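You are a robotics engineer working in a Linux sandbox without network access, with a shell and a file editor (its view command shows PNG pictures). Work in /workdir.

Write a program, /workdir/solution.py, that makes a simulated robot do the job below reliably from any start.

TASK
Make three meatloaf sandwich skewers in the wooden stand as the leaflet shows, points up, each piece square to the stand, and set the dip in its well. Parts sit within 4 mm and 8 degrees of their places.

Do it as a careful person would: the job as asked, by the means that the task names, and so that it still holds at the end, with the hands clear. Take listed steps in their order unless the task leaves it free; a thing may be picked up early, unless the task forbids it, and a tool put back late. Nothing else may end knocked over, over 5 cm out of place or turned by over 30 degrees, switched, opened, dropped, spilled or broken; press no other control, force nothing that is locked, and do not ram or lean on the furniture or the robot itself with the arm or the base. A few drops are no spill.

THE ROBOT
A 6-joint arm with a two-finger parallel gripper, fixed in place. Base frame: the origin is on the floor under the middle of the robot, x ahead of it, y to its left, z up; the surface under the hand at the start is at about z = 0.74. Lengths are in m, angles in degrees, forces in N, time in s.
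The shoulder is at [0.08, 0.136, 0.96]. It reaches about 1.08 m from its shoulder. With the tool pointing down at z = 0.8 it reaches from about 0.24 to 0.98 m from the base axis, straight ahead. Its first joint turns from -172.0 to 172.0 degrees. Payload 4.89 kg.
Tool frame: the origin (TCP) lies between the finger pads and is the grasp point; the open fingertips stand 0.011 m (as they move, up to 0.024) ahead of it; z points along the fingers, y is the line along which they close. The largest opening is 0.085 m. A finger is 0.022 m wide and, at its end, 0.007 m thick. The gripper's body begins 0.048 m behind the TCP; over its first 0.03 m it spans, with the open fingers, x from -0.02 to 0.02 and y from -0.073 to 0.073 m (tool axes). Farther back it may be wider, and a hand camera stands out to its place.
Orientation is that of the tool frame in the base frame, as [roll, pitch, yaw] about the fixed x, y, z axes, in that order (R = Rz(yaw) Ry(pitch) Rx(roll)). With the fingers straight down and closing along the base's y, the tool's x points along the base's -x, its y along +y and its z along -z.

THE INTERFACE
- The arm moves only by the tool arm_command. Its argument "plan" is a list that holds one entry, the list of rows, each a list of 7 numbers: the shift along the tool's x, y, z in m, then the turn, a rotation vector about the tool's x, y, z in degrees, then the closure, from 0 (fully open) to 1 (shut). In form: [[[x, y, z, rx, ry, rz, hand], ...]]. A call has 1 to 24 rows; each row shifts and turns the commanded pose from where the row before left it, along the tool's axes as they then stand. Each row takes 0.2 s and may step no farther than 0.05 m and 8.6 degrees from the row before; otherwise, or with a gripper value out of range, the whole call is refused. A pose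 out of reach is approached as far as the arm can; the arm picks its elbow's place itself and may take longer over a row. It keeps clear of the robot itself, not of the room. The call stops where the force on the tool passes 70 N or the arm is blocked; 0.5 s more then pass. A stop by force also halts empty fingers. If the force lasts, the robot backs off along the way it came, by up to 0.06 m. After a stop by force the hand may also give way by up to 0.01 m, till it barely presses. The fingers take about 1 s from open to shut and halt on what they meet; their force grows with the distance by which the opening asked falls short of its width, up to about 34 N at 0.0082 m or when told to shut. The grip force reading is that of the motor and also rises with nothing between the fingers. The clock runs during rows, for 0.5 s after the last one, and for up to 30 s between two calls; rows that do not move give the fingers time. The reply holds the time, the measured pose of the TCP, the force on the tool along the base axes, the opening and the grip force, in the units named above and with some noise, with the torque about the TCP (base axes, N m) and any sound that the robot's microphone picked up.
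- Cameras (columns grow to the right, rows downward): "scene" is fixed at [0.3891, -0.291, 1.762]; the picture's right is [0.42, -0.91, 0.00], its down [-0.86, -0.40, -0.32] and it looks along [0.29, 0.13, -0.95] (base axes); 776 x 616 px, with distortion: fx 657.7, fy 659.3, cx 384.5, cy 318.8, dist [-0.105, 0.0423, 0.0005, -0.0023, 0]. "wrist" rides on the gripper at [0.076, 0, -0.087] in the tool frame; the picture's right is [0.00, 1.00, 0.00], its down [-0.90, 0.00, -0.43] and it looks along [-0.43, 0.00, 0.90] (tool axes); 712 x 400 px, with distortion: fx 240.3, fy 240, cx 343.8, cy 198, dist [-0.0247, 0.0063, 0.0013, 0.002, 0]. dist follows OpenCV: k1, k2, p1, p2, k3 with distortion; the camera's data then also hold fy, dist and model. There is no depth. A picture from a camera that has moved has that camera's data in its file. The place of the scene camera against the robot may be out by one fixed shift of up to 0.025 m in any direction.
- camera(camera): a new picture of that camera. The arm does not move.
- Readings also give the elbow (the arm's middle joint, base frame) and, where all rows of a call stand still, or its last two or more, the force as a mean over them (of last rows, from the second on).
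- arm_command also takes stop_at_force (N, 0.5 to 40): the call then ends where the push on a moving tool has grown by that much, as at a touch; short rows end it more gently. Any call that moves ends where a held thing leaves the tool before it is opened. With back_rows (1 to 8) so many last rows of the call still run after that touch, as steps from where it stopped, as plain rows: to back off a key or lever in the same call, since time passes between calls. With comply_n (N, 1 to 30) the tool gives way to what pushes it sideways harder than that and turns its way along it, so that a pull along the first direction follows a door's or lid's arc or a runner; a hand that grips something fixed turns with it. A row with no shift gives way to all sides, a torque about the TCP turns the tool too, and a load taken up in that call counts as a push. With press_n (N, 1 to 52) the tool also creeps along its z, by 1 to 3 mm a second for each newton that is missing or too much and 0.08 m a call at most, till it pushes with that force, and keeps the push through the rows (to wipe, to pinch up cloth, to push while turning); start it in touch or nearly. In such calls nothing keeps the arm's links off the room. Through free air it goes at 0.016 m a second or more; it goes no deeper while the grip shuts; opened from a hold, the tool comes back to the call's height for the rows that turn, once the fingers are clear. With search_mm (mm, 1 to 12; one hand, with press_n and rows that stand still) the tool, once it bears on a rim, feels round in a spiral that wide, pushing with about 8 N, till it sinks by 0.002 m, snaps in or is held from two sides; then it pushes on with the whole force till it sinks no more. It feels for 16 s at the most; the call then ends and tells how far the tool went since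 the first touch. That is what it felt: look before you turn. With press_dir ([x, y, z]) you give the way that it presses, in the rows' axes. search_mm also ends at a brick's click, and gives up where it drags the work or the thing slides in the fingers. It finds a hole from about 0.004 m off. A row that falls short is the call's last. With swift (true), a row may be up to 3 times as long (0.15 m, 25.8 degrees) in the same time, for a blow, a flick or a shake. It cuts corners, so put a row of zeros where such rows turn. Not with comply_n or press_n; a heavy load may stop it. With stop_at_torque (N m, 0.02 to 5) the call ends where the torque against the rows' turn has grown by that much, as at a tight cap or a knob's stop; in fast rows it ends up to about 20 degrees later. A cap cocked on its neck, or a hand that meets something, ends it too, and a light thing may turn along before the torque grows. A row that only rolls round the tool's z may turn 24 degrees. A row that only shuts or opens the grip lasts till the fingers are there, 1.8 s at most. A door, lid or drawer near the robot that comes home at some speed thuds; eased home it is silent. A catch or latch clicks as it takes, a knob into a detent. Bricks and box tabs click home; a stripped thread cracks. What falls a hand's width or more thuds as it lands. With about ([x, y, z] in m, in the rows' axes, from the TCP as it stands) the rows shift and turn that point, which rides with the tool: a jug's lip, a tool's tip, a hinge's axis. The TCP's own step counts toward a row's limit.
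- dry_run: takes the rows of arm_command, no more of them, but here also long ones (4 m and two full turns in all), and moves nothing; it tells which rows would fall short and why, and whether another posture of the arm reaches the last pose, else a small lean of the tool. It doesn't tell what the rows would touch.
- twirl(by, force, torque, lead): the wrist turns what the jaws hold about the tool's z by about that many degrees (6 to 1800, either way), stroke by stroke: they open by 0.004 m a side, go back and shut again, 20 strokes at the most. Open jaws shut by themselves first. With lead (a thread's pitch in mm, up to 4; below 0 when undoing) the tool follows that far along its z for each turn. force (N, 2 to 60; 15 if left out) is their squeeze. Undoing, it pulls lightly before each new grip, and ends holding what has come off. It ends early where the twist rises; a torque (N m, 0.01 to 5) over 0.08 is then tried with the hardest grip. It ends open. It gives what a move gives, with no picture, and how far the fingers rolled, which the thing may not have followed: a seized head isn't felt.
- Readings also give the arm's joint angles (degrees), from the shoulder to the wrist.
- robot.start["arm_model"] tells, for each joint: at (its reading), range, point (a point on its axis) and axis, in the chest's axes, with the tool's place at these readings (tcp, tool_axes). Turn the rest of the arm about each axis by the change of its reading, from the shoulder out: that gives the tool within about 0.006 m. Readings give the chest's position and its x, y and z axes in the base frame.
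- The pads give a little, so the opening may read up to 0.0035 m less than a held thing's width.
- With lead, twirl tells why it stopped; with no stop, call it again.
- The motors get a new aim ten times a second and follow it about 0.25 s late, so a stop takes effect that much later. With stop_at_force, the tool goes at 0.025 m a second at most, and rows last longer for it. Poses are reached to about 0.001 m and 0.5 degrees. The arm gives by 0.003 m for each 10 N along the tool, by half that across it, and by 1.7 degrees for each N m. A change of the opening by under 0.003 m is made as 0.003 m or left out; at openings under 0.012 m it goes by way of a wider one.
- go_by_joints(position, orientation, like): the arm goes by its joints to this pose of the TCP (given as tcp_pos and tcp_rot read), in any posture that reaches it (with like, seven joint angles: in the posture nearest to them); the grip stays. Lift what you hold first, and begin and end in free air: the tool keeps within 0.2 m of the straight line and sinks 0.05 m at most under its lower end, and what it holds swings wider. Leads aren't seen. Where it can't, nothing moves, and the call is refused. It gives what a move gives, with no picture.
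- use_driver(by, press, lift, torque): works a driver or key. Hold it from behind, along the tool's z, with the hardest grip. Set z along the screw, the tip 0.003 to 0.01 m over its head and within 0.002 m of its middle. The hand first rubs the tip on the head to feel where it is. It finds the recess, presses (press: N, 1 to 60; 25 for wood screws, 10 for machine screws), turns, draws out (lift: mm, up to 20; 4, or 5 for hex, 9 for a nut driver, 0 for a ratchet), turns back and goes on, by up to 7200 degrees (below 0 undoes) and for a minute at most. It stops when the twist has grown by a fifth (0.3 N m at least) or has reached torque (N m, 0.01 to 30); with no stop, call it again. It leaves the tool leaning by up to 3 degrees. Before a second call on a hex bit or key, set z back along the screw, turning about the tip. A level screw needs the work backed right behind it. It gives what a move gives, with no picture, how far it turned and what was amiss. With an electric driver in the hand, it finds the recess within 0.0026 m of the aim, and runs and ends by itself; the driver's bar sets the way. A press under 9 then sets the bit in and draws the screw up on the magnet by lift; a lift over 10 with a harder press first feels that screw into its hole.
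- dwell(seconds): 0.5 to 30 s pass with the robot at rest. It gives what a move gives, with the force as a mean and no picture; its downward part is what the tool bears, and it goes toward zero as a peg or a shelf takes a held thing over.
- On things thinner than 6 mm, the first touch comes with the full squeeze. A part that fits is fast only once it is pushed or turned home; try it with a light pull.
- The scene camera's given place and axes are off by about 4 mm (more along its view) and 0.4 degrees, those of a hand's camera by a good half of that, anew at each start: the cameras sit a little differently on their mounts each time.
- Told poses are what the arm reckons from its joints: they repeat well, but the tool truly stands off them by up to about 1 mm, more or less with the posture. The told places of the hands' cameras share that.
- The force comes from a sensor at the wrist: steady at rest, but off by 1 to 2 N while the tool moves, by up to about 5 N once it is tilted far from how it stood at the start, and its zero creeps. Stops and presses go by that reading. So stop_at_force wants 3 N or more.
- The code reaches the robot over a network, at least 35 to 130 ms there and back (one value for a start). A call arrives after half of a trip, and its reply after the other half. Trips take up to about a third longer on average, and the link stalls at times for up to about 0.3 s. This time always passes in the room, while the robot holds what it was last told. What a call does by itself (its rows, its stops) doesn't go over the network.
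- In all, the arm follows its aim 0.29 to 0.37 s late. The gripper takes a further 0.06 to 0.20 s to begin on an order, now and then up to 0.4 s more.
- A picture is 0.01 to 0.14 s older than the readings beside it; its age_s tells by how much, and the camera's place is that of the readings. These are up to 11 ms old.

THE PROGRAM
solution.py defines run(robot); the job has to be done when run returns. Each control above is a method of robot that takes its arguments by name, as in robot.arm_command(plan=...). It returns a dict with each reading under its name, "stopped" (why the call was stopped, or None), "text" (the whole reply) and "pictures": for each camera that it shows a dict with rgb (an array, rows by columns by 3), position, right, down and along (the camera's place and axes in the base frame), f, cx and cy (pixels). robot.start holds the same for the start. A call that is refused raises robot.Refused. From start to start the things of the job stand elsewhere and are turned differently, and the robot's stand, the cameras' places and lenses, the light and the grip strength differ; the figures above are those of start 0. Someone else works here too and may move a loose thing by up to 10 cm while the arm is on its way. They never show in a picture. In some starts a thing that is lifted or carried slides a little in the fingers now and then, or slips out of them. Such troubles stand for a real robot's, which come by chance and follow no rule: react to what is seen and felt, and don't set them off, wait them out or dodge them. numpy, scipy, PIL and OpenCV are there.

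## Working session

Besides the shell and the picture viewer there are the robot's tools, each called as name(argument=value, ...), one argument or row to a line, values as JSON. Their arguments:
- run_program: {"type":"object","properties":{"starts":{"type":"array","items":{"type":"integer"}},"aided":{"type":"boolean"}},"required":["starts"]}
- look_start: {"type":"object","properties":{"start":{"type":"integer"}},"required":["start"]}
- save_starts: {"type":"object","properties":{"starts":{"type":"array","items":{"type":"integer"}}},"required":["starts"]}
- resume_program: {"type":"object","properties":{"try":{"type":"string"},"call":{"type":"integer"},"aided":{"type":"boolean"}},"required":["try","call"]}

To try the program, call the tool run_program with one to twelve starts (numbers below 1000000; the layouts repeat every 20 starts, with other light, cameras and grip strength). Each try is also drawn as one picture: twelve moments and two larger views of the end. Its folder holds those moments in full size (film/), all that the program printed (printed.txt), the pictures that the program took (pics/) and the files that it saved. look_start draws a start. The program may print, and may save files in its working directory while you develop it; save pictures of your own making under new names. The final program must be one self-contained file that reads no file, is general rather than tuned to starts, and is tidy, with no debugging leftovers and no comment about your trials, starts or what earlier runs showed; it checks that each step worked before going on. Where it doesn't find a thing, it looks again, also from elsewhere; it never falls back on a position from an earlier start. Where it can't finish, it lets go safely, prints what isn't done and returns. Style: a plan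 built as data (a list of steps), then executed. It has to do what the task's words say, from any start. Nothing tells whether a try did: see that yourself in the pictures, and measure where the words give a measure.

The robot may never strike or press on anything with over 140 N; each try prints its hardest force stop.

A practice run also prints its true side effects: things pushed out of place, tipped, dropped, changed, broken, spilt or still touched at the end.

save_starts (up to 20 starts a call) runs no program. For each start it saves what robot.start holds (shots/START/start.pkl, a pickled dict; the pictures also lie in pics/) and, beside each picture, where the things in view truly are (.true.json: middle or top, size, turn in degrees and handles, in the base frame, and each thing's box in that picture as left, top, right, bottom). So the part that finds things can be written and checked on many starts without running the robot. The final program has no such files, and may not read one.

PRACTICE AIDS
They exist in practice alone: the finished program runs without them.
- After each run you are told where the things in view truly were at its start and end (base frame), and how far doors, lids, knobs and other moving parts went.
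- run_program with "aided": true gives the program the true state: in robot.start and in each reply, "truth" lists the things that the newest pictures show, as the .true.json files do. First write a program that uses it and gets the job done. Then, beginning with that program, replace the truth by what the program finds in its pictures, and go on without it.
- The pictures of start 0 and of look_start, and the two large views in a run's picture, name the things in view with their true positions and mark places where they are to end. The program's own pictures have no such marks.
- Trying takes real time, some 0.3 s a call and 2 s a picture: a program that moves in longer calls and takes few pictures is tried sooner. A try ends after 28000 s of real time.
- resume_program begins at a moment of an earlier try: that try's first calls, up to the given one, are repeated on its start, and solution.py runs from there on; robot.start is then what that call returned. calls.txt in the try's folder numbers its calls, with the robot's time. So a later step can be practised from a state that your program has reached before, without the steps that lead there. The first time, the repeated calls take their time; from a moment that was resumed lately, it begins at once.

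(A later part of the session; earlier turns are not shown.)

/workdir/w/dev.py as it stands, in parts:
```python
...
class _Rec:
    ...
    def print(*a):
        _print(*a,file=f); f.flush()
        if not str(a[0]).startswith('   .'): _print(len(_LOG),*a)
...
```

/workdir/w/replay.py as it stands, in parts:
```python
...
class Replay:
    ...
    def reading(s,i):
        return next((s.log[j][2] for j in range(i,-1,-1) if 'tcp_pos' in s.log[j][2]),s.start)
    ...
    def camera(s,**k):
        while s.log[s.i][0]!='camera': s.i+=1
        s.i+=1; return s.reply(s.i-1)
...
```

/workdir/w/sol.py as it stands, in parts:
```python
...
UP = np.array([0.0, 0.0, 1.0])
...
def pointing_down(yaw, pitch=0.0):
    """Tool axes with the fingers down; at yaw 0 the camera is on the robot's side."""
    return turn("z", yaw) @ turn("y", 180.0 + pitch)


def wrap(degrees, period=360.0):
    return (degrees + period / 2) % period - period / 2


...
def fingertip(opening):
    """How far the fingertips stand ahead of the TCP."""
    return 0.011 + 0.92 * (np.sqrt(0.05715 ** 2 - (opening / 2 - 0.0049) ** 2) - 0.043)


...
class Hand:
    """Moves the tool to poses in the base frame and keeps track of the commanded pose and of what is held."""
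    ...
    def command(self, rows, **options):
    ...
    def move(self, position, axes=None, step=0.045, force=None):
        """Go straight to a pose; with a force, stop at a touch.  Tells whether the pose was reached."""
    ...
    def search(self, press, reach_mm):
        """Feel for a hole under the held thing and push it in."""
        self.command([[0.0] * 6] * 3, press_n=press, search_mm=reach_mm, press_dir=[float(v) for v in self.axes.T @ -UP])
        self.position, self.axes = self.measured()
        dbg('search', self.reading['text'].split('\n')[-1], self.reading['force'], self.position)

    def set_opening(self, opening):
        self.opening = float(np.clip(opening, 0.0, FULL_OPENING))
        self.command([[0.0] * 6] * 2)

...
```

run_program(
  starts=[41,42,43,45,46,48,55,58],
  aided=true,
)

```text
start 41: the program ran to its end; ended at 2526 s after 1372 calls; force stops 0; side effects: none; picture: runs/011_start41/film.png
truly, at the start (base frame, m): dip pot middle [0.527, -0.193, 0.771], turned 61.0 degrees; toast square middle [0.761, 0.02, 0.759], turned 96.0 degrees; toast square middle [0.552, 0.237, 0.759], turned 91.0 degrees; steel skewer middle [0.76, -0.031, 0.804], turned -90.0 degrees; meatloaf square middle [0.496, -0.352, 0.76], turned 91.0 degrees; tomato slice middle [0.683, -0.413, 0.757], turned 7.0 degrees; toast square middle [0.549, 0.036, 0.759], turned -150.0 degrees; toast square middle [0.639, 0.256, 0.756], turned 152.0 degrees; steel skewer middle [0.76, -0.076, 0.804], turned -90.0 degrees; meatloaf square middle [0.79, -0.487, 0.748], turned -8.0 degrees; cheese square middle [0.598, -0.503, 0.745], turned -85.0 degrees; toast square middle [0.807, 0.159, 0.757], turned 132.0 degrees; toast square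 middle [0.728, 0.221, 0.759], turned 155.0 degrees; steel skewer middle [0.76, -0.121, 0.804], turned -90.0 degrees; meatloaf square middle [0.784, -0.378, 0.76], turned 145.0 degrees; cucumber slice middle [0.51, -0.459, 0.755], turned -114.0 degrees
truly, at the end (base frame, m): dip pot middle [0.527, -0.193, 0.771], turned 61.0 degrees; toast square middle [0.761, 0.02, 0.759], turned 96.0 degrees; toast square middle [0.66, 0.006, 0.783], turned -180.0 degrees; steel skewer middle [0.659, 0.006, 0.808], turned -90.0 degrees; meatloaf square middle [0.66, 0.006, 0.798], turned 180.0 degrees; tomato slice middle [0.683, -0.414, 0.757], turned 0.0 degrees; toast square middle [0.66, -0.137, 0.783], turned -90.0 degrees; toast square middle [0.639, 0.256, 0.756], turned 152.0 degrees; steel skewer middle [0.659, -0.066, 0.808], turned -90.0 degrees; meatloaf square middle [0.66, -0.137, 0.798], turned 0.0 degrees; cheese square middle [0.598, -0.503, 0.745], turned -85.0 degrees; toast square middle [0.807, 0.159, 0.757], turned 132.0 degrees; toast square middle [0.66, -0.065, 0.783], turned 91.0 degrees; steel skewer middle [0.66, -0.137, 0.808], turned -90.0 degrees; meatloaf square middle [0.66, -0.065, 0.798], turned 90.0 degrees; cucumber slice middle [0.51, -0.459, 0.755], turned -113.0 degrees
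426 thread toast on skewer 3 as layer 1: the toast slipped out of the fingers
763 thread meatloaf on skewer 3 as layer 2: the arm did not get there (None)
939 thread tomato on skewer 1 as layer 3: the fingers did not close on the tomato
1023 thread tomato on skewer 1 as layer 3: the fingers did not close on the tomato
1109 thread tomato on skewer 1 as layer 3: the fingers did not close on the tomato
1195 thread tomato on skewer 1 as layer 3: the fingers did not close on the tomato
1279 thread tomato on skewer 1 as layer 3: the fingers did not close on the tomato
1365 thread tomato on skewer 1 as layer 3: the fingers did not close on the tomato
1372 Not done: thread tomato on skewer 1 as layer 3; thread cheese on skewer 2 as layer 3; thread cucumber on skewer 3 as layer 3; thread toast on skewer 1 as layer 4; thread toast on skewer 2 as layer 4; thread toast on skewer 3 as layer 4; set the dip in its well; take the hand away

start 42: the program ran to its end; ended at 1081 s after 733 calls; force stops 0; side effects: none; picture: runs/011_start42/film.png
truly, at the start (base frame, m): dip pot middle [0.546, -0.591, 0.759], turned 45.0 degrees; toast square middle [0.557, 0.005, 0.759], turned 98.0 degrees; toast square middle [0.503, -0.121, 0.759], turned -21.0 degrees; steel skewer middle [0.71, -0.131, 0.804], turned -90.0 degrees; meatloaf square middle [0.515, -0.319, 0.76], turned 112.0 degrees; tomato slice middle [0.641, -0.655, 0.745], turned -159.0 degrees; toast square middle [0.67, 0.026, 0.759], turned 107.0 degrees; toast square middle [0.582, 0.071, 0.759], turned 100.0 degrees; steel skewer middle [0.71, -0.176, 0.804], turned -90.0 degrees; meatloaf square middle [0.588, -0.448, 0.76], turned 26.0 degrees; cheese square middle [0.744, -0.513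, 0.757], turned -84.0 degrees; toast square middle [0.492, 0.087, 0.759], turned 6.0 degrees; toast square middle [0.636, 0.148, 0.758], turned -112.0 degrees; steel skewer middle [0.71, -0.221, 0.804], turned -90.0 degrees; meatloaf square middle [0.446, -0.515, 0.76], turned -56.0 degrees; cucumber slice middle [0.534, -0.522, 0.757], turned -175.0 degrees
truly, at the end (base frame, m): dip pot middle [0.61, -0.313, 0.775], turned -45.0 degrees; toast square middle [0.61, -0.237, 0.823], turned 90.0 degrees; toast square middle [0.61, -0.237, 0.783], turned -90.0 degrees; steel skewer middle [0.61, -0.094, 0.808], turned -90.0 degrees; meatloaf square middle [0.609, -0.092, 0.798], turned 180.0 degrees; tomato slice middle [0.609, -0.094, 0.811], turned 124.0 degrees; toast square middle [0.61, -0.164, 0.783], turned 179.0 degrees; toast square middle [0.61, -0.093, 0.823], turned 180.0 degrees; steel skewer middle [0.61, -0.164, 0.808], turned -89.0 degrees; meatloaf square middle [0.61, -0.165, 0.798], turned 90.0 degrees; cheese square middle [0.611, -0.165, 0.811], turned -90.0 degrees; toast square middle [0.609, -0.093, 0.783], turned -180.0 degrees; toast square middle [0.61, -0.164, 0.823], turned -90.0 degrees; steel skewer middle [0.61, -0.237, 0.808], turned -91.0 degrees; meatloaf square middle [0.61, -0.237, 0.798], turned 0.0 degrees; cucumber slice middle [0.61, -0.237, 0.811], turned -98.0 degrees
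149 thread toast on skewer 1 as layer 1: the piece did not go over the skewer's point
398 thread tomato on skewer 1 as layer 3: the tomato slipped out of the fingers
439 thread cheese on skewer 2 as layer 3: the cheese slipped out of the fingers
480 thread cheese on skewer 2 as layer 3: the cheese slipped out of the fingers
733 The three skewers and the dip are in the stand.

start 43: the program ran to its end; ended at 639 s after 465 calls; force stops 0; side effects: none; picture: runs/011_start43/film.png
truly, at the start (base frame, m): dip pot middle [0.462, -0.287, 0.771], turned -169.0 degrees; toast square middle [0.511, -0.01, 0.759], turned 78.0 degrees; toast square middle [0.501, 0.199, 0.758], turned 33.0 degrees; steel skewer middle [0.71, -0.081, 0.804], turned -90.0 degrees; meatloaf square middle [0.454, -0.376, 0.76], turned 43.0 degrees; tomato slice middle [0.527, -0.406, 0.757], turned -75.0 degrees; toast square middle [0.695, -0.005, 0.759], turned 165.0 degrees; toast square middle [0.597, 0.114, 0.759], turned -127.0 degrees; steel skewer middle [0.71, -0.126, 0.804], turned -90.0 degrees; meatloaf square middle [0.722, -0.498, 0.76], turned -44.0 degrees; cheese square middle [0.499, -0.52, 0.753], turned -141.0 degrees; toast square middle [0.715, 0.194, 0.759], turned 164.0 degrees; toast square middle [0.76, 0.103, 0.756], turned -83.0 degrees; steel skewer middle [0.71, -0.171, 0.804], turned -90.0 degrees; meatloaf square middle [0.498, -0.183, 0.76], turned 27.0 degrees; cucumber slice middle [0.59, -0.564, 0.745], turned -140.0 degrees
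truly, at the end (base frame, m): dip pot middle [0.462, -0.287, 0.771], turned -169.0 degrees; toast square middle [0.609, -0.115, 0.783], turned 0.0 degrees; toast square middle [0.501, 0.199, 0.758], turned 33.0 degrees; steel skewer middle [0.609, -0.041, 0.808], turned -90.0 degrees; meatloaf square middle [0.612, -0.115, 0.798], turned 90.0 degrees; tomato slice middle [0.603, -0.465, 0.757], turned -74.0 degrees; toast square middle [0.61, -0.187, 0.783], turned 90.0 degrees; toast square middle [0.597, 0.114, 0.759], turned -127.0 degrees; steel skewer middle [0.61, -0.115, 0.808], turned -90.0 degrees; meatloaf square middle [0.61, -0.187, 0.798], turned -90.0 degrees; cheese square middle [0.499, -0.52, 0.753], turned -141.0 degrees; toast square middle [0.715, 0.194, 0.759], turned 164.0 degrees; toast square middle [0.611, -0.042, 0.783], turned 0.0 degrees; steel skewer middle [0.609, -0.188, 0.808], turned -90.0 degrees; meatloaf square middle [0.611, -0.042, 0.798], turned 90.0 degrees; cucumber slice middle [0.59, -0.564, 0.745], turned -140.0 degrees
341 thread tomato on skewer 1 as layer 3: the fingers did not close on the tomato
368 thread tomato on skewer 1 as layer 3: the fingers did not close on the tomato
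393 thread tomato on skewer 1 as layer 3: the fingers did not close on the tomato
418 thread tomato on skewer 1 as layer 3: the fingers did not close on the tomato
443 thread tomato on skewer 1 as layer 3: the fingers did not close on the tomato
458 thread tomato on skewer 1 as layer 3: the tomato is not where it was
465 Not done: thread tomato on skewer 1 as layer 3; thread cheese on skewer 2 as layer 3; thread cucumber on skewer 3 as layer 3; thread toast on skewer 1 as layer 4; thread toast on skewer 2 as layer 4; thread toast on skewer 3 as layer 4; set the dip in its well; take the hand away

start 45: the program ran to its end; ended at 670 s after 472 calls; force stops 0; side effects: none; picture: runs/011_start45/film.png
truly, at the start (base frame, m): dip pot middle [0.476, -0.105, 0.771], turned 97.0 degrees; toast square middle [0.508, 0.305, 0.756], turned -18.0 degrees; toast square middle [0.576, 0.288, 0.759], turned 178.0 degrees; steel skewer middle [0.71, 0.019, 0.804], turned -90.0 degrees; meatloaf square middle [0.461, -0.213, 0.76], turned 110.0 degrees; tomato slice middle [0.482, -0.29, 0.757], turned 118.0 degrees; toast square middle [0.602, 0.208, 0.759], turned -97.0 degrees; toast square middle [0.715, 0.07, 0.759], turned 20.0 degrees; steel skewer middle [0.71, -0.026, 0.804], turned -90.0 degrees; meatloaf square middle [0.588, -0.285, 0.76], turned -170.0 degrees; cheese square middle [0.486, -0.395, 0.757], turned -137.0 degrees; toast square middle [0.702, 0.167, 0.759], turned -162.0 degrees; toast square middle [0.652, 0.284, 0.759], turned 159.0 degrees; steel skewer middle [0.71, -0.071, 0.804], turned -90.0 degrees; meatloaf square middle [0.704, -0.227, 0.76], turned -72.0 degrees; cucumber slice middle [0.489, -0.476,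 0.745], turned -130.0 degrees
truly, at the end (base frame, m): dip pot middle [0.476, -0.105, 0.771], turned 97.0 degrees; toast square middle [0.508, 0.305, 0.756], turned -18.0 degrees; toast square middle [0.61, 0.058, 0.783], turned 90.0 degrees; steel skewer middle [0.609, 0.057, 0.808], turned -90.0 degrees; meatloaf square middle [0.611, -0.087, 0.798], turned 180.0 degrees; tomato slice middle [0.482, -0.289, 0.757], turned 108.0 degrees; toast square middle [0.61, -0.015, 0.783], turned -179.0 degrees; toast square middle [0.715, 0.07, 0.759], turned 20.0 degrees; steel skewer middle [0.61, -0.015, 0.808], turned -90.0 degrees; meatloaf square middle [0.61, 0.057, 0.798], turned -90.0 degrees; cheese square middle [0.486, -0.395, 0.757], turned -137.0 degrees; toast square middle [0.611, -0.087, 0.783], turned -89.0 degrees; toast square middle [0.652, 0.284, 0.759], turned 159.0 degrees; steel skewer middle [0.61, -0.086, 0.808], turned -90.0 degrees; meatloaf square middle [0.61, -0.015, 0.798], turned 0.0 degrees; cucumber slice middle [0.489, -0.476, 0.745], turned -130.0 degrees
339 thread tomato on skewer 1 as layer 3: the fingers did not close on the tomato
364 thread tomato on skewer 1 as layer 3: the fingers did not close on the tomato
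389 thread tomato on skewer 1 as layer 3: the fingers did not close on the tomato
414 thread tomato on skewer 1 as layer 3: the fingers did not close on the tomato
440 thread tomato on skewer 1 as layer 3: the fingers did not close on the tomato
465 thread tomato on skewer 1 as layer 3: the fingers did not close on the tomato
472 Not done: thread tomato on skewer 1 as layer 3; thread cheese on skewer 2 as layer 3; thread cucumber on skewer 3 as layer 3; thread toast on skewer 1 as layer 4; thread toast on skewer 2 as layer 4; thread toast on skewer 3 as layer 4; set the dip in its well; take the hand away

start 46: the program ran to its end; ended at 788 s after 521 calls; force stops 0; side effects: none; picture: runs/011_start46/film.png
truly, at the start (base frame, m): dip pot middle [0.556, -0.277, 0.771], turned -56.0 degrees; toast square middle [0.548, -0.037, 0.759], turned 7.0 degrees; toast square middle [0.557, 0.095, 0.759], turned -88.0 degrees; steel skewer middle [0.76, -0.132, 0.804], turned -90.0 degrees; meatloaf square middle [0.796, -0.583, 0.754], turned -139.0 degrees; tomato slice middle [0.709, -0.44, 0.757], turned -31.0 degrees; toast square middle [0.812, 0.077, 0.756], turned 125.0 degrees; toast square middle [0.765, -0.071, 0.759], turned -174.0 degrees; steel skewer middle [0.76, -0.177, 0.804], turned -90.0 degrees; meatloaf square middle [0.609, -0.603, 0.748], turned 146.0 degrees; cheese square middle [0.699, -0.607, 0.745], turned -14.0 degrees; toast square middle [0.74, 0.152, 0.757], turned 98.0 degrees; toast square middle [0.655, 0.083, 0.759], turned -80.0 degrees; steel skewer middle [0.76, -0.222, 0.804], turned -90.0 degrees; meatloaf square middle [0.764, -0.339, 0.76], turned -127.0 degrees; cucumber slice middle [0.537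, -0.527, 0.757], turned 170.0 degrees
truly, at the end (base frame, m): dip pot middle [0.556, -0.277, 0.771], turned -56.0 degrees; toast square middle [0.66, -0.165, 0.783], turned 91.0 degrees; toast square middle [0.66, -0.093, 0.783], turned 0.0 degrees; steel skewer middle [0.659, -0.093, 0.808], turned -90.0 degrees; meatloaf square middle [0.796, -0.583, 0.754], turned -139.0 degrees; tomato slice middle [0.709, -0.44, 0.757], turned -31.0 degrees; toast square middle [0.812, 0.077, 0.756], turned 125.0 degrees; toast square middle [0.765, -0.071, 0.759], turned -174.0 degrees; steel skewer middle [0.659, -0.166, 0.808], turned -90.0 degrees; meatloaf square middle [0.66, -0.093, 0.798], turned 90.0 degrees; cheese square middle [0.699, -0.607, 0.745], turned -14.0 degrees; toast square middle [0.74, 0.152, 0.757], turned 98.0 degrees; toast square middle [0.661, -0.237, 0.783], turned 2.0 degrees; steel skewer middle [0.66, -0.237, 0.808], turned -90.0 degrees; meatloaf square middle [0.66, -0.166, 0.798], turned 180.0 degrees; cucumber slice middle [0.537, -0.527, 0.757], turned 170.0 degrees
295 thread meatloaf on skewer 3 as layer 2: the arm did not get there (None)
325 thread meatloaf on skewer 3 as layer 2: the arm did not get there (None)
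355 thread meatloaf on skewer 3 as layer 2: the arm did not get there (None)
419 thread meatloaf on skewer 3 as layer 2: no meatloaf can be seen or reached
484 thread meatloaf on skewer 3 as layer 2: no meatloaf can be seen or reached
515 thread meatloaf on skewer 3 as layer 2: the arm did not get there (None)
521 Not done: thread meatloaf on skewer 3 as layer 2; thread tomato on skewer 1 as layer 3; thread cheese on skewer 2 as layer 3; thread cucumber on skewer 3 as layer 3; thread toast on skewer 1 as layer 4; thread toast on skewer 2 as layer 4; thread toast on skewer 3 as layer 4; set the dip in its well; take the hand away

start 48: the program ran to its end; ended at 707 s after 512 calls; force stops 0; side effects: none; picture: runs/011_start48/film.png
truly, at the start (base frame, m): dip pot middle [0.522, -0.228, 0.771], turned -84.0 degrees; toast square middle [0.764, 0.112, 0.755], turned -25.0 degrees; toast square middle [0.507, 0.095, 0.759], turned -88.0 degrees; steel skewer middle [0.71, -0.131, 0.804], turned -90.0 degrees; meatloaf square middle [0.593, -0.434, 0.76], turned -17.0 degrees; tomato slice middle [0.708, -0.428, 0.757], turned -146.0 degrees; toast square middle [0.505, -0.037, 0.759], turned 94.0 degrees; toast square middle [0.6, 0.062, 0.759], turned 26.0 degrees; steel skewer middle [0.71, -0.176, 0.804], turned -90.0 degrees; meatloaf square middle [0.474, -0.296, 0.76], turned 64.0 degrees; cheese square middle [0.701, -0.651, 0.745], turned 153.0 degrees; toast square middle [0.652, -0.012, 0.759], turned 177.0 degrees; toast square middle [0.689, -0.086, 0.759], turned 87.0 degrees; steel skewer middle [0.71, -0.221, 0.804], turned -90.0 degrees; meatloaf square middle [0.532, -0.573, 0.755], turned -30.0 degrees; cucumber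 slice middle [0.704, -0.51, 0.757], turned -91.0 degrees
truly, at the end (base frame, m): dip pot middle [0.522, -0.228, 0.771], turned -84.0 degrees; toast square middle [0.61, -0.237, 0.783], turned -90.0 degrees; toast square middle [0.611, -0.092, 0.783], turned 0.0 degrees; steel skewer middle [0.61, -0.093, 0.808], turned -90.0 degrees; meatloaf square middle [0.61, -0.094, 0.798], turned 90.0 degrees; tomato slice middle [0.708, -0.432, 0.757], turned -144.0 degrees; toast square middle [0.61, -0.164, 0.783], turned -180.0 degrees; toast square middle [0.6, 0.062, 0.759], turned 26.0 degrees; steel skewer middle [0.61, -0.165, 0.808], turned -90.0 degrees; meatloaf square middle [0.61, -0.164, 0.798], turned 0.0 degrees; cheese square middle [0.701, -0.651, 0.745], turned 153.0 degrees; toast square middle [0.652, -0.012, 0.759], turned 177.0 degrees; toast square middle [0.689, -0.086, 0.759], turned 87.0 degrees; steel skewer middle [0.609, -0.236, 0.808], turned -90.0 degrees; meatloaf square middle [0.61, -0.236, 0.798], turned -90.0 degrees; cucumber slice middle [0.704, -0.51, 0.757], turned -91.0 degrees
233 thread meatloaf on skewer 1 as layer 2: the meatloaf is not where it was
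374 thread tomato on skewer 1 as layer 3: the fingers did not close on the tomato
403 thread tomato on skewer 1 as layer 3: the fingers did not close on the tomato
428 thread tomato on skewer 1 as layer 3: the fingers did not close on the tomato
455 thread tomato on skewer 1 as layer 3: the fingers did not close on the tomato
480 thread tomato on skewer 1 as layer 3: the fingers did not close on the tomato
505 thread tomato on skewer 1 as layer 3: the fingers did not close on the tomato
512 Not done: thread tomato on skewer 1 as layer 3; thread cheese on skewer 2 as layer 3; thread cucumber on skewer 3 as layer 3; thread toast on skewer 1 as layer 4; thread toast on skewer 2 as layer 4; thread toast on skewer 3 as layer 4; set the dip in its well; take the hand away

start 55: the program ran to its end; ended at 367 s after 231 calls; force stops 0; side effects: none; picture: runs/011_start55/film.png
truly, at the start (base frame, m): dip pot middle [0.675, -0.525, 0.765], turned -91.0 degrees; toast square middle [0.748, 0.155, 0.759], turned 165.0 degrees; toast square middle [0.699, -0.025, 0.759], turned -110.0 degrees; steel skewer middle [0.71, -0.082, 0.804], turned -90.0 degrees; meatloaf square middle [0.611, -0.407, 0.76], turned -67.0 degrees; tomato slice middle [0.526, -0.579, 0.745], turned -96.0 degrees; toast square middle [0.499, -0.065, 0.759], turned -70.0 degrees; toast square middle [0.595, 0.145, 0.759], turned -85.0 degrees; steel skewer middle [0.71, -0.127, 0.804], turned -90.0 degrees; meatloaf square middle [0.444, -0.5, 0.76], turned 77.0 degrees; cheese square middle [0.745, -0.465, 0.757], turned -66.0 degrees; toast square middle [0.524, 0.112, 0.759], turned 57.0 degrees; toast square middle [0.725, 0.065, 0.759], turned -87.0 degrees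; steel skewer middle [0.71, -0.172, 0.804], turned -90.0 degrees; meatloaf square middle [0.727, -0.234, 0.76], turned 83.0 degrees; cucumber slice middle [0.522, -0.493, 0.757], turned 31.0 degrees
truly, at the end (base frame, m): dip pot middle [0.675, -0.526, 0.765], turned -91.0 degrees; toast square middle [0.748, 0.155, 0.759], turned 165.0 degrees; toast square middle [0.699, -0.025, 0.759], turned -110.0 degrees; steel skewer middle [0.608, -0.056, 0.808], turned -75.0 degrees; meatloaf square middle [0.611, -0.407, 0.76], turned -67.0 degrees; tomato slice middle [0.526, -0.579, 0.745], turned -96.0 degrees; toast square middle [0.499, -0.065, 0.759], turned -70.0 degrees; toast square middle [0.595, 0.145, 0.759], turned -85.0 degrees; steel skewer middle [0.609, -0.128, 0.808], turned -90.0 degrees; meatloaf square middle [0.444, -0.5, 0.76], turned 77.0 degrees; cheese square middle [0.745, -0.465, 0.757], turned -66.0 degrees; toast square middle [0.524, 0.112, 0.759], turned 57.0 degrees; toast square middle [0.725, 0.065, 0.759], turned -87.0 degrees; steel skewer middle [0.747, -0.081, 0.763], turned -97.0 degrees; meatloaf square middle [0.727, -0.234, 0.76], turned 83.0 degrees; cucumber slice middle [0.522, -0.493, 0.757], turned 31.0 degrees
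121 stand skewer 3 in its hole: the skewer did not go into its hole
159 stand skewer 3 in its hole: the skewer did not go into its hole
167 free the hand: the arm did not get there (None)
189 stand skewer 3 in its hole: the skewer is not to be seen in the rack
201 stand skewer 3 in its hole: the skewer is not to be seen in the rack
213 stand skewer 3 in its hole: the skewer is not to be seen in the rack
225 stand skewer 3 in its hole: the skewer is not to be seen in the rack
231 Not done: stand skewer 3 in its hole; thread toast on skewer 1 as layer 1; thread toast on skewer 2 as layer 1; thread toast on skewer 3 as layer 1; thread meatloaf on skewer 1 as layer 2; thread meatloaf on skewer 2 as layer 2; thread meatloaf on skewer 3 as layer 2; thread tomato on skewer 1 as layer 3; thread cheese on skewer 2 as layer 3; thread cucumber on skewer 3 as layer 3; thread toast on skewer 1 as layer 4; thread toast on skewer 2 as layer 4; thread toast on skewer 3 as layer 4; set the dip in its well; take the hand away

start 58: the program ran to its end; ended at 687 s after 486 calls; force stops 0; side effects: sk tomato broken; picture: runs/011_start58/film.png
truly, at the start (base frame, m): dip pot middle [0.552, -0.31, 0.771], turned -99.0 degrees; toast square middle [0.661, 0.0, 0.759], turned -111.0 degrees; toast square middle [0.587, 0.154, 0.756], turned -118.0 degrees; steel skewer middle [0.81, -0.131, 0.804], turned -90.0 degrees; meatloaf square middle [0.542, -0.467, 0.76], turned 11.0 degrees; tomato slice middle [0.687, -0.445, 0.757], turned 25.0 degrees; toast square middle [0.62, -0.093, 0.759], turned 132.0 degrees; toast square middle [0.686, 0.148, 0.758], turned 24.0 degrees; steel skewer middle [0.81, -0.176, 0.804], turned -90.0 degrees; meatloaf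 square middle [0.801, -0.284, 0.76], turned -135.0 degrees; cheese square middle [0.811, -0.446, 0.757], turned -3.0 degrees; toast square middle [0.786, 0.119, 0.759], turned -121.0 degrees; toast square middle [0.815, -0.064, 0.759], turned 177.0 degrees; steel skewer middle [0.81, -0.221, 0.804], turned -90.0 degrees; meatloaf square middle [0.592, -0.24, 0.76], turned -158.0 degrees; cucumber slice middle [0.815, -0.629, 0.745], turned -109.0 degrees
truly, at the end (base frame, m): dip pot middle [0.552, -0.31, 0.771], turned -99.0 degrees; toast square middle [0.71, -0.165, 0.783], turned -179.0 degrees; toast square middle [0.587, 0.155, 0.756], turned -118.0 degrees; steel skewer middle [0.71, -0.092, 0.808], turned -90.0 degrees; meatloaf square middle [0.71, -0.093, 0.798], turned 90.0 degrees; tomato slice middle [0.687, -0.449, 0.757], turned 36.0 degrees; toast square middle [0.62, -0.093, 0.759], turned 132.0 degrees; toast square middle [0.71, -0.237, 0.783], turned 90.0 degrees; steel skewer middle [0.709, -0.165, 0.808], turned -90.0 degrees; meatloaf square middle [0.709, -0.237, 0.798], turned -180.0 degrees; cheese square middle [0.811, -0.446, 0.757], turned -3.0 degrees; toast square middle [0.786, 0.119, 0.759], turned -121.0 degrees; toast square middle [0.71, -0.093, 0.783], turned 90.0 degrees; steel skewer middle [0.71, -0.237, 0.808], turned -90.0 degrees; meatloaf square middle [0.71, -0.164, 0.798], turned -90.0 degrees; cucumber slice middle [0.815, -0.629, 0.745], turned -109.0 degrees
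169 thread toast on skewer 2 as layer 1: the toast is not where it was
354 thread tomato on skewer 1 as layer 3: the fingers did not close on the tomato
379 thread tomato on skewer 1 as layer 3: the fingers did not close on the tomato
404 thread tomato on skewer 1 as layer 3: the fingers did not close on the tomato
429 thread tomato on skewer 1 as layer 3: the fingers did not close on the tomato
454 thread tomato on skewer 1 as layer 3: the fingers did not close on the tomato
479 thread tomato on skewer 1 as layer 3: the fingers did not close on the tomato
486 Not done: thread tomato on skewer 1 as layer 3; thread cheese on skewer 2 as layer 3; thread cucumber on skewer 3 as layer 3; thread toast on skewer 1 as layer 4; thread toast on skewer 2 as layer 4; thread toast on skewer 3 as layer 4; set the dip in its well; take the hand away
```

```bash
cd /workdir; for s in 58 42 41 43 45 48; do echo == $s; grep -h "grip tomato\|load tomato" runs/011_start$s/full.txt | head -8 | cut -c1-120; done; python3 - <<'EOF'
import re,glob,collections,numpy as np
D=collections.defaultdict(list)
for f in glob.glob('runs/011*/full.txt'):
    for l in open(f):
        m=re.search(r'grip ([a-z]+) ([\d.]+) ([\d.]+) ([\d.]+)',l)
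        if m and m[1]!='tomato': D[m[1]].append((float(m[2]),float(m[3])*1e3,float(m[4])))
for k,v in D.items(): print(k,' '.join('%.1f/%.1f/%.1f'%x for x in v))
EOF
```

```text
== 58
   . 347 grip tomato 42.7 0.0432 1.9 [-0.3, 0.3, 1.5]
   . 349 grip tomato 41.8 0.0423 2.1 [-0.1, 0.2, 0.3]
   . 351 grip tomato 40.9 0.0432 0.4 [0.0, 0.0, 0.1]
   . 372 grip tomato 42.7 0.0432 1.1 [0.0, 0.3, 0.5]
   . 374 grip tomato 41.5 0.0403 1.2 [-0.1, 0.3, 1.2]
   . 376 grip tomato 40.3 0.0409 1.6 [-0.1, 0.1, 1.1]
   . 397 grip tomato 42.7 0.0429 1.5 [-0.4, 0.1, 0.3]
   . 399 grip tomato 41.6 0.042 0.3 [-0.1, 0.0, 0.7]
== 42
   . 383 grip tomato 42.7 0.0432 1.9 [0.0, -0.2, 0.8]
   . 385 grip tomato 41.8 0.0403 1.9 [0.1, -0.5, 1.1]
   . 387 grip tomato 40.8 0.0416 2.7 [0.0, -0.5, -0.4]
   . 388 load tomato [ 0.5593  0.     14.1023] [-0.4375 -0.25   -0.0008] 2.7
   . 390 load tomato [ 0.1218 -0.25   14.1015] [ 0.5625 -0.375   0.001 ] 2.4
   . 393 load tomato [ 0.6843 -0.625  14.1025] [0.375  0.6875 0.0007] 1.7
   . 397 load tomato [ 1.0593  0.0625 14.1031] [2.4219 0.0156 0.0042] 1.1
== 41
   . 931 grip tomato 42.7 0.0429 1.2 [-0.2, -0.6, 0.6]
   . 933 grip tomato 41.5 0.0421 2.5 [-0.1, -0.9, 0.2]
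   . 935 grip tomato 40.8 0.0416 1.8 [0.3, -0.5, 1.0]
   . 937 grip tomato 39.8 0.0397 2.8 [-0.4, -0.1, 0.6]
   . 1016 grip tomato 42.7 0.0432 1.2 [-0.3, -0.2, 0.1]
   . 1018 grip tomato 41.5 0.0421 0.1 [-0.3, 0.0, -0.3]
   . 1020 grip tomato 40.0 0.0413 2.4 [-0.5, 0.2, 0.2]
   . 1100 grip tomato 42.7 0.0432 1.2 [-1.3, -0.7, -0.3]
== 43
   . 332 grip tomato 42.7 0.0436 1.6 [-0.5, -0.2, 0.6]
   . 334 grip tomato 41.7 0.042 1.1 [-0.5, -0.2, 0.5]
   . 336 grip tomato 40.5 0.0416 2.2 [-0.3, -0.2, 0.9]
   . 338 grip tomato 39.6 0.04 1.7 [0.0, -0.5, 1.0]
   . 359 grip tomato 42.7 0.042 2.4 [-0.7, 0.7, 0.0]
   . 361 grip tomato 42.0 0.0416 2.6 [-0.6, 0.5, 0.0]
   . 363 grip tomato 41.3 0.0424 1.6 [-0.7, 0.9, -0.1]
   . 365 grip tomato 40.2 0.0408 1.6 [-0.3, 0.3, 1.2]
== 45
   . 332 grip tomato 42.7 0.0432 1.5 [-0.4, 0.4, 1.2]
   . 334 grip tomato 41.6 0.0424 0.9 [0.0, 0.7, -0.3]
   . 336 grip tomato 40.3 0.0413 1.6 [0.1, 0.9, 1.2]
   . 357 grip tomato 42.7 0.0432 0.1 [1.0, 0.5, -0.4]
   . 359 grip tomato 41.1 0.0415 1.7 [1.1, 0.0, 0.6]
   . 361 grip tomato 40.1 0.0396 2.2 [0.6, 0.3, 0.2]
   . 382 grip tomato 42.7 0.0428 1.0 [0.4, -0.2, 0.5]
   . 384 grip tomato 41.5 0.0424 0.1 [-0.3, -0.3, 0.3]
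== 48
   . 365 grip tomato 42.7 0.043 1.8 [-0.6, -0.4, -0.2]
   . 367 grip tomato 41.7 0.042 2.2 [-0.3, -0.1, -0.6]
   . 369 grip tomato 40.9 0.0416 2.4 [-0.1, -0.4, 0.3]
   . 371 grip tomato 40.2 0.0409 1.8 [0.0, 0.1, -0.7]
   . 392 grip tomato 42.7 0.043 2.6 [-0.2, -0.4, 0.7]
   . 394 grip tomato 42.0 0.0427 2.0 [-0.5, -0.6, 1.0]
   . 396 grip tomato 41.1 0.0403 2.3 [-0.4, -0.6, 0.8]
   . 398 grip tomato 40.3 0.0413 2.3 [-0.4, -0.2, 1.0]
toast 43.3/44.4/4.9 43.3/44.9/3.9 43.3/44.9/3.7 43.3/44.3/4.2 43.3/44.8/4.2 43.3/44.8/3.4 43.3/44.8/3.6 43.3/44.5/5.4 43.3/44.5/4.7 43.3/44.5/4.6 43.3/44.5/4.5 43.3/44.5/4.9 43.3/44.5/5.5 43.3/44.8/4.9 43.3/44.4/5.7 43.3/44.4/5.1 43.3/44.7/5.2 43.3/44.4/5.4 43.3/44.4/4.8 43.3/44.4/5.0 43.3/44.4/4.5 43.3/44.8/4.1 43.3/44.8/4.0 43.3/44.8/3.8 43.3/44.8/3.0 43.3/44.8/3.5
meatloaf 42.3/43.9/3.6 42.3/43.9/5.3 42.3/43.9/4.2 42.3/44.0/3.9 42.3/44.0/3.7 42.3/44.3/4.5 42.3/44.0/5.3 42.3/44.0/5.5 42.3/44.0/4.1 42.3/44.1/5.6 42.3/44.1/5.2 42.3/44.1/4.0 42.3/44.1/5.6 42.3/44.1/4.5 42.3/44.1/4.2 42.3/44.0/4.2 42.3/44.0/4.0 42.3/44.0/3.9 42.3/44.1/3.2 42.3/44.1/3.6
cheese 44.9/46.4/5.1 44.9/46.4/5.4 44.9/46.4/6.2
cucumber 42.1/43.2/3.3
dip 42.5/44.5/16.0
```

```bash
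cd /workdir && cat > w/exp1.py <<'EOF'

def run(robot):
    np.set_printoptions(precision=1,suppress=True,linewidth=200)
    h=Hand(robot)
    def find(name,near):
        h.move([near[0],near[1],0.95],pointing_down(0))
        return [t for t in robot.camera(camera='wrist')['truth'] if name in t['name']][0]
    for name,near,w,asks in (('tomato',(0.527,-0.406),0.046,(44.0,43.2,42.4)),('cucumber',(0.59,-0.564),0.044,(42.1,))):
        t=find(name,near)
        for rel,ov in ((0,7.3),(9,7.3),(18,7.3),(27,7.3),(0,4.5),(18,4.5),(0,9.0),(18,9.0)):
            c=np.array(t['centre']); hd=wrap(t['yaw']+rel,180)
            h.set_opening(0.056)
            h.move(c+UP*0.06,pointing_down(hd))
            h.move(c+UP*(0.005-ov/1000+fingertip(w)),step=0.005,force=5)
            line='%s rel %d ov %.1f:'%(name,rel,ov)
            for a in asks:
                h.set_opening(a/1000); R=[]
                for k in range(4):
                    R.append('%.1f/%.1f'%(h.reading['width']*1e3,h.reading['finger_force'])); h.command([[0.]*6])
                line+='  [%.1f] '%a+' '.join(R)
                h.set_opening(0.05)
            h.move(c+UP*0.06)
            t2=[x for x in robot.camera(camera='wrist')['truth'] if name in x['name']][0]
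            print(line,'dyaw',t2['yaw']-t['yaw']); t=t2
EOF
cat w/sol.py w/exp1.py > solution.py
```

```text
(no output)
```

run_program(
  starts=[43],
  aided=true,
)

```text
start 43: the program ran to its end; ended at 318 s after 276 calls; force stops 0; side effects: none; picture: runs/012_start43/film.png
truly, at the start (base frame, m): dip pot middle [0.462, -0.287, 0.771], turned -169.0 degrees; toast square middle [0.511, -0.01, 0.759], turned 78.0 degrees; toast square middle [0.501, 0.199, 0.758], turned 33.0 degrees; steel skewer middle [0.71, -0.081, 0.804], turned -90.0 degrees; meatloaf square middle [0.454, -0.376, 0.76], turned 43.0 degrees; tomato slice middle [0.527, -0.406, 0.757], turned -75.0 degrees; toast square middle [0.695, -0.005, 0.759], turned 165.0 degrees; toast square middle [0.597, 0.114, 0.759], turned -127.0 degrees; steel skewer middle [0.71, -0.126, 0.804], turned -90.0 degrees; meatloaf square middle [0.722, -0.498, 0.76], turned -44.0 degrees; cheese square middle [0.499, -0.52, 0.753], turned -141.0 degrees; toast square middle [0.715, 0.194, 0.759], turned 164.0 degrees; toast square middle [0.76, 0.103, 0.756], turned -83.0 degrees; steel skewer middle [0.71, -0.171, 0.804], turned -90.0 degrees; meatloaf square middle [0.498, -0.183, 0.76], turned 27.0 degrees; cucumber slice middle [0.59, -0.564, 0.745], turned -140.0 degrees
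truly, at the end (base frame, m): dip pot middle [0.462, -0.287, 0.771], turned -169.0 degrees; toast square middle [0.511, -0.01, 0.759], turned 78.0 degrees; toast square middle [0.501, 0.199, 0.758], turned 33.0 degrees; steel skewer middle [0.71, -0.081, 0.804], turned -90.0 degrees; meatloaf square middle [0.454, -0.376, 0.76], turned 43.0 degrees; tomato slice middle [0.527, -0.406, 0.757], turned -75.0 degrees; toast square middle [0.695, -0.005, 0.759], turned 165.0 degrees; toast square middle [0.597, 0.114, 0.759], turned -127.0 degrees; steel skewer middle [0.71, -0.126, 0.804], turned -90.0 degrees; meatloaf square middle [0.722, -0.498, 0.76], turned -44.0 degrees; cheese square middle [0.499, -0.52, 0.753], turned -142.0 degrees; toast square middle [0.715, 0.194, 0.759], turned 164.0 degrees; toast square middle [0.76, 0.103, 0.756], turned -83.0 degrees; steel skewer middle [0.71, -0.171, 0.804], turned -90.0 degrees; meatloaf square middle [0.498, -0.183, 0.76], turned 27.0 degrees; cucumber slice middle [0.589, -0.564, 0.745], turned -140.0 degrees
tomato rel 0 ov 7.3:  [44.0] 44.8/1.0 44.8/1.1 44.8/1.3 44.8/1.4  [43.2] 42.4/2.3 42.0/1.9 42.0/1.7 42.0/2.2  [42.4] 42.4/0.0 43.2/1.4 43.2/1.0 43.2/2.2 dyaw 0.0
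tomato rel 9 ov 7.3:  [44.0] 44.0/0.6 44.0/0.9 44.0/1.4 44.0/1.2  [43.2] 43.2/0.8 43.2/1.1 43.6/1.2 43.2/0.8  [42.4] 42.8/0.9 42.8/0.7 42.8/0.7 42.8/1.2 dyaw 1.0
tomato rel 18 ov 7.3:  [44.0] 44.4/0.1 44.4/1.0 44.8/1.0 44.8/0.9  [43.2] 49.2/1.3 44.0/1.2 43.6/0.8 43.6/0.4  [42.4] 43.2/0.9 43.2/1.0 43.2/1.1 43.2/1.3 dyaw 0.0
tomato rel 27 ov 7.3:  [44.0] 44.4/1.2 44.4/0.8 44.4/1.6 44.4/1.1  [43.2] 43.6/1.1 43.6/0.4 43.6/1.2 43.6/1.2  [42.4] 42.8/1.1 42.8/0.4 42.8/1.3 43.2/1.1 dyaw -1.0
tomato rel 0 ov 4.5:  [44.0] 44.0/0.2 44.0/0.2 44.0/0.0 44.0/0.0  [43.2] 43.2/1.4 43.6/1.6 43.6/2.0 43.6/1.6  [42.4] 43.2/1.7 43.2/2.0 42.8/1.3 43.2/2.2 dyaw 0.0
tomato rel 18 ov 4.5:  [44.0] 44.0/1.6 44.0/1.2 44.0/1.0 44.0/0.9  [43.2] 43.2/1.2 43.6/0.9 43.6/0.9 43.6/1.0  [42.4] 42.8/1.2 42.8/1.6 42.8/1.1 42.8/1.5 dyaw 0.0
tomato rel 0 ov 9.0:  [44.0] 43.6/0.1 43.6/0.0 43.6/0.2 43.6/0.0  [43.2] 43.6/0.0 43.6/0.1 43.6/0.1 43.6/0.1  [42.4] 43.2/1.1 43.2/1.4 43.2/2.0 43.2/1.6 dyaw 0.0
tomato rel 18 ov 9.0:  [44.0] 44.8/1.4 44.8/1.3 44.8/0.9 44.8/0.8  [43.2] 43.6/0.2 43.6/0.8 43.6/0.9 43.6/1.3  [42.4] 42.8/0.5 42.8/1.5 42.8/0.6 42.8/1.1 dyaw 0.0
cucumber rel 0 ov 7.3:  [42.1] 42.4/1.2 42.4/1.6 42.4/1.2 42.4/1.5 dyaw 0.0
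cucumber rel 9 ov 7.3:  [42.1] 43.2/3.0 43.2/3.6 43.2/3.1 43.2/3.5 dyaw 0.0
cucumber rel 18 ov 7.3:  [42.1] 43.6/4.1 43.6/3.9 43.6/4.2 43.6/4.1 dyaw 0.0
cucumber rel 27 ov 7.3:  [42.1] 43.6/2.7 43.6/2.6 43.6/2.9 43.6/2.9 dyaw 0.0
cucumber rel 0 ov 4.5:  [42.1] 42.8/1.6 42.8/1.1 42.8/1.7 42.8/2.3 dyaw 0.0
cucumber rel 18 ov 4.5:  [42.1] 44.4/0.0 42.8/3.7 42.8/3.6 42.8/3.4 dyaw 0.0
cucumber rel 0 ov 9.0:  [42.1] 42.4/0.1 42.4/0.0 42.4/0.0 42.4/0.1 dyaw 0.0
cucumber rel 18 ov 9.0:  [42.1] 42.4/0.1 42.8/0.6 42.8/0.4 42.8/0.8 dyaw 0.0
```

```bash
cd /workdir && ls && ls src w runs && wc -l src/* && cat w/build.sh && cat w/dev.py
```

```text
pics
runs
shots
solution.py
src
start0
w
runs:
002_start12
003_start0
004_start0
005_start0
006_start20
006_start21
006_start22
006_start23
006_start24
006_start25
006_start26
006_start27
006_start28
006_start29
007_start0
008_start31
008_start33
009_start40
009_start51
009_start53
010_start40
011_start41
011_start42
011_start43
011_start45
011_start46
011_start48
011_start55
011_start58
012_start43

src:
a_head.py
b_view.py
c_stand.py
d_things.py
e_hand.py
f_job.py
g_plan.py

w:
a.png
b.png
base.py
build.sh
cal.pkl
data.py
dev.py
exp1.py
feat.pkl
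geo.py
leaf0.png
m0.png
m1.png
m2.png
m3.png
m4.png
mont.py
replay.py
show.py
sol.py
sol_old.py
stats.py
t_008.py
t_cal.py
t_dot.py
t_feat.py
t_grasp.py
t_held.py
t_hue.py
t_shaft.py
t_things.py
  163 src/a_head.py
  135 src/b_view.py
  222 src/c_stand.py
  255 src/d_things.py
  217 src/e_hand.py
  511 src/f_job.py
   51 src/g_plan.py
 1554 total
cd /workdir; cat src/[a-z]_*.py > w/sol.py; cat w/sol.py w/dev.py > solution.py; python3 -c "import solution"; rm -rf __pycache__

# ---- development harness
import pickle as _pk, time as _tm, traceback as _tb
np.set_printoptions(precision=4, suppress=True, linewidth=200)
_LOG=[]
def dbg(*a): print('   .',len(_LOG),*a)
class _Rec:
    def __init__(s,r): s._r=r; s.start=r.start; s.Refused=r.Refused
    def __getattr__(s,n):
        f=getattr(s._r,n)
        def g(**k):
            r=f(**k); _LOG.append((n,k,{a:b for a,b in r.items() if a!='pictures'})); return r
        return g
def _save(robot,extra=None):
    _pk.dump(dict(start={a:b for a,b in robot.start.items() if a!='pictures'},log=_LOG,extra=extra),open('log.pkl','wb'))
_run=run
_print=print
def run(robot):
    import io,builtins
    global print
    f=open('full.txt','w')
    def print(*a):
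        _print(*a,file=f); f.flush()
        if not str(a[0]).startswith('   .'): _print(len(_LOG),*a)
    try: _run(_Rec(robot))
    except Exception: print(_tb.format_exc())
    finally: _save(robot)
```

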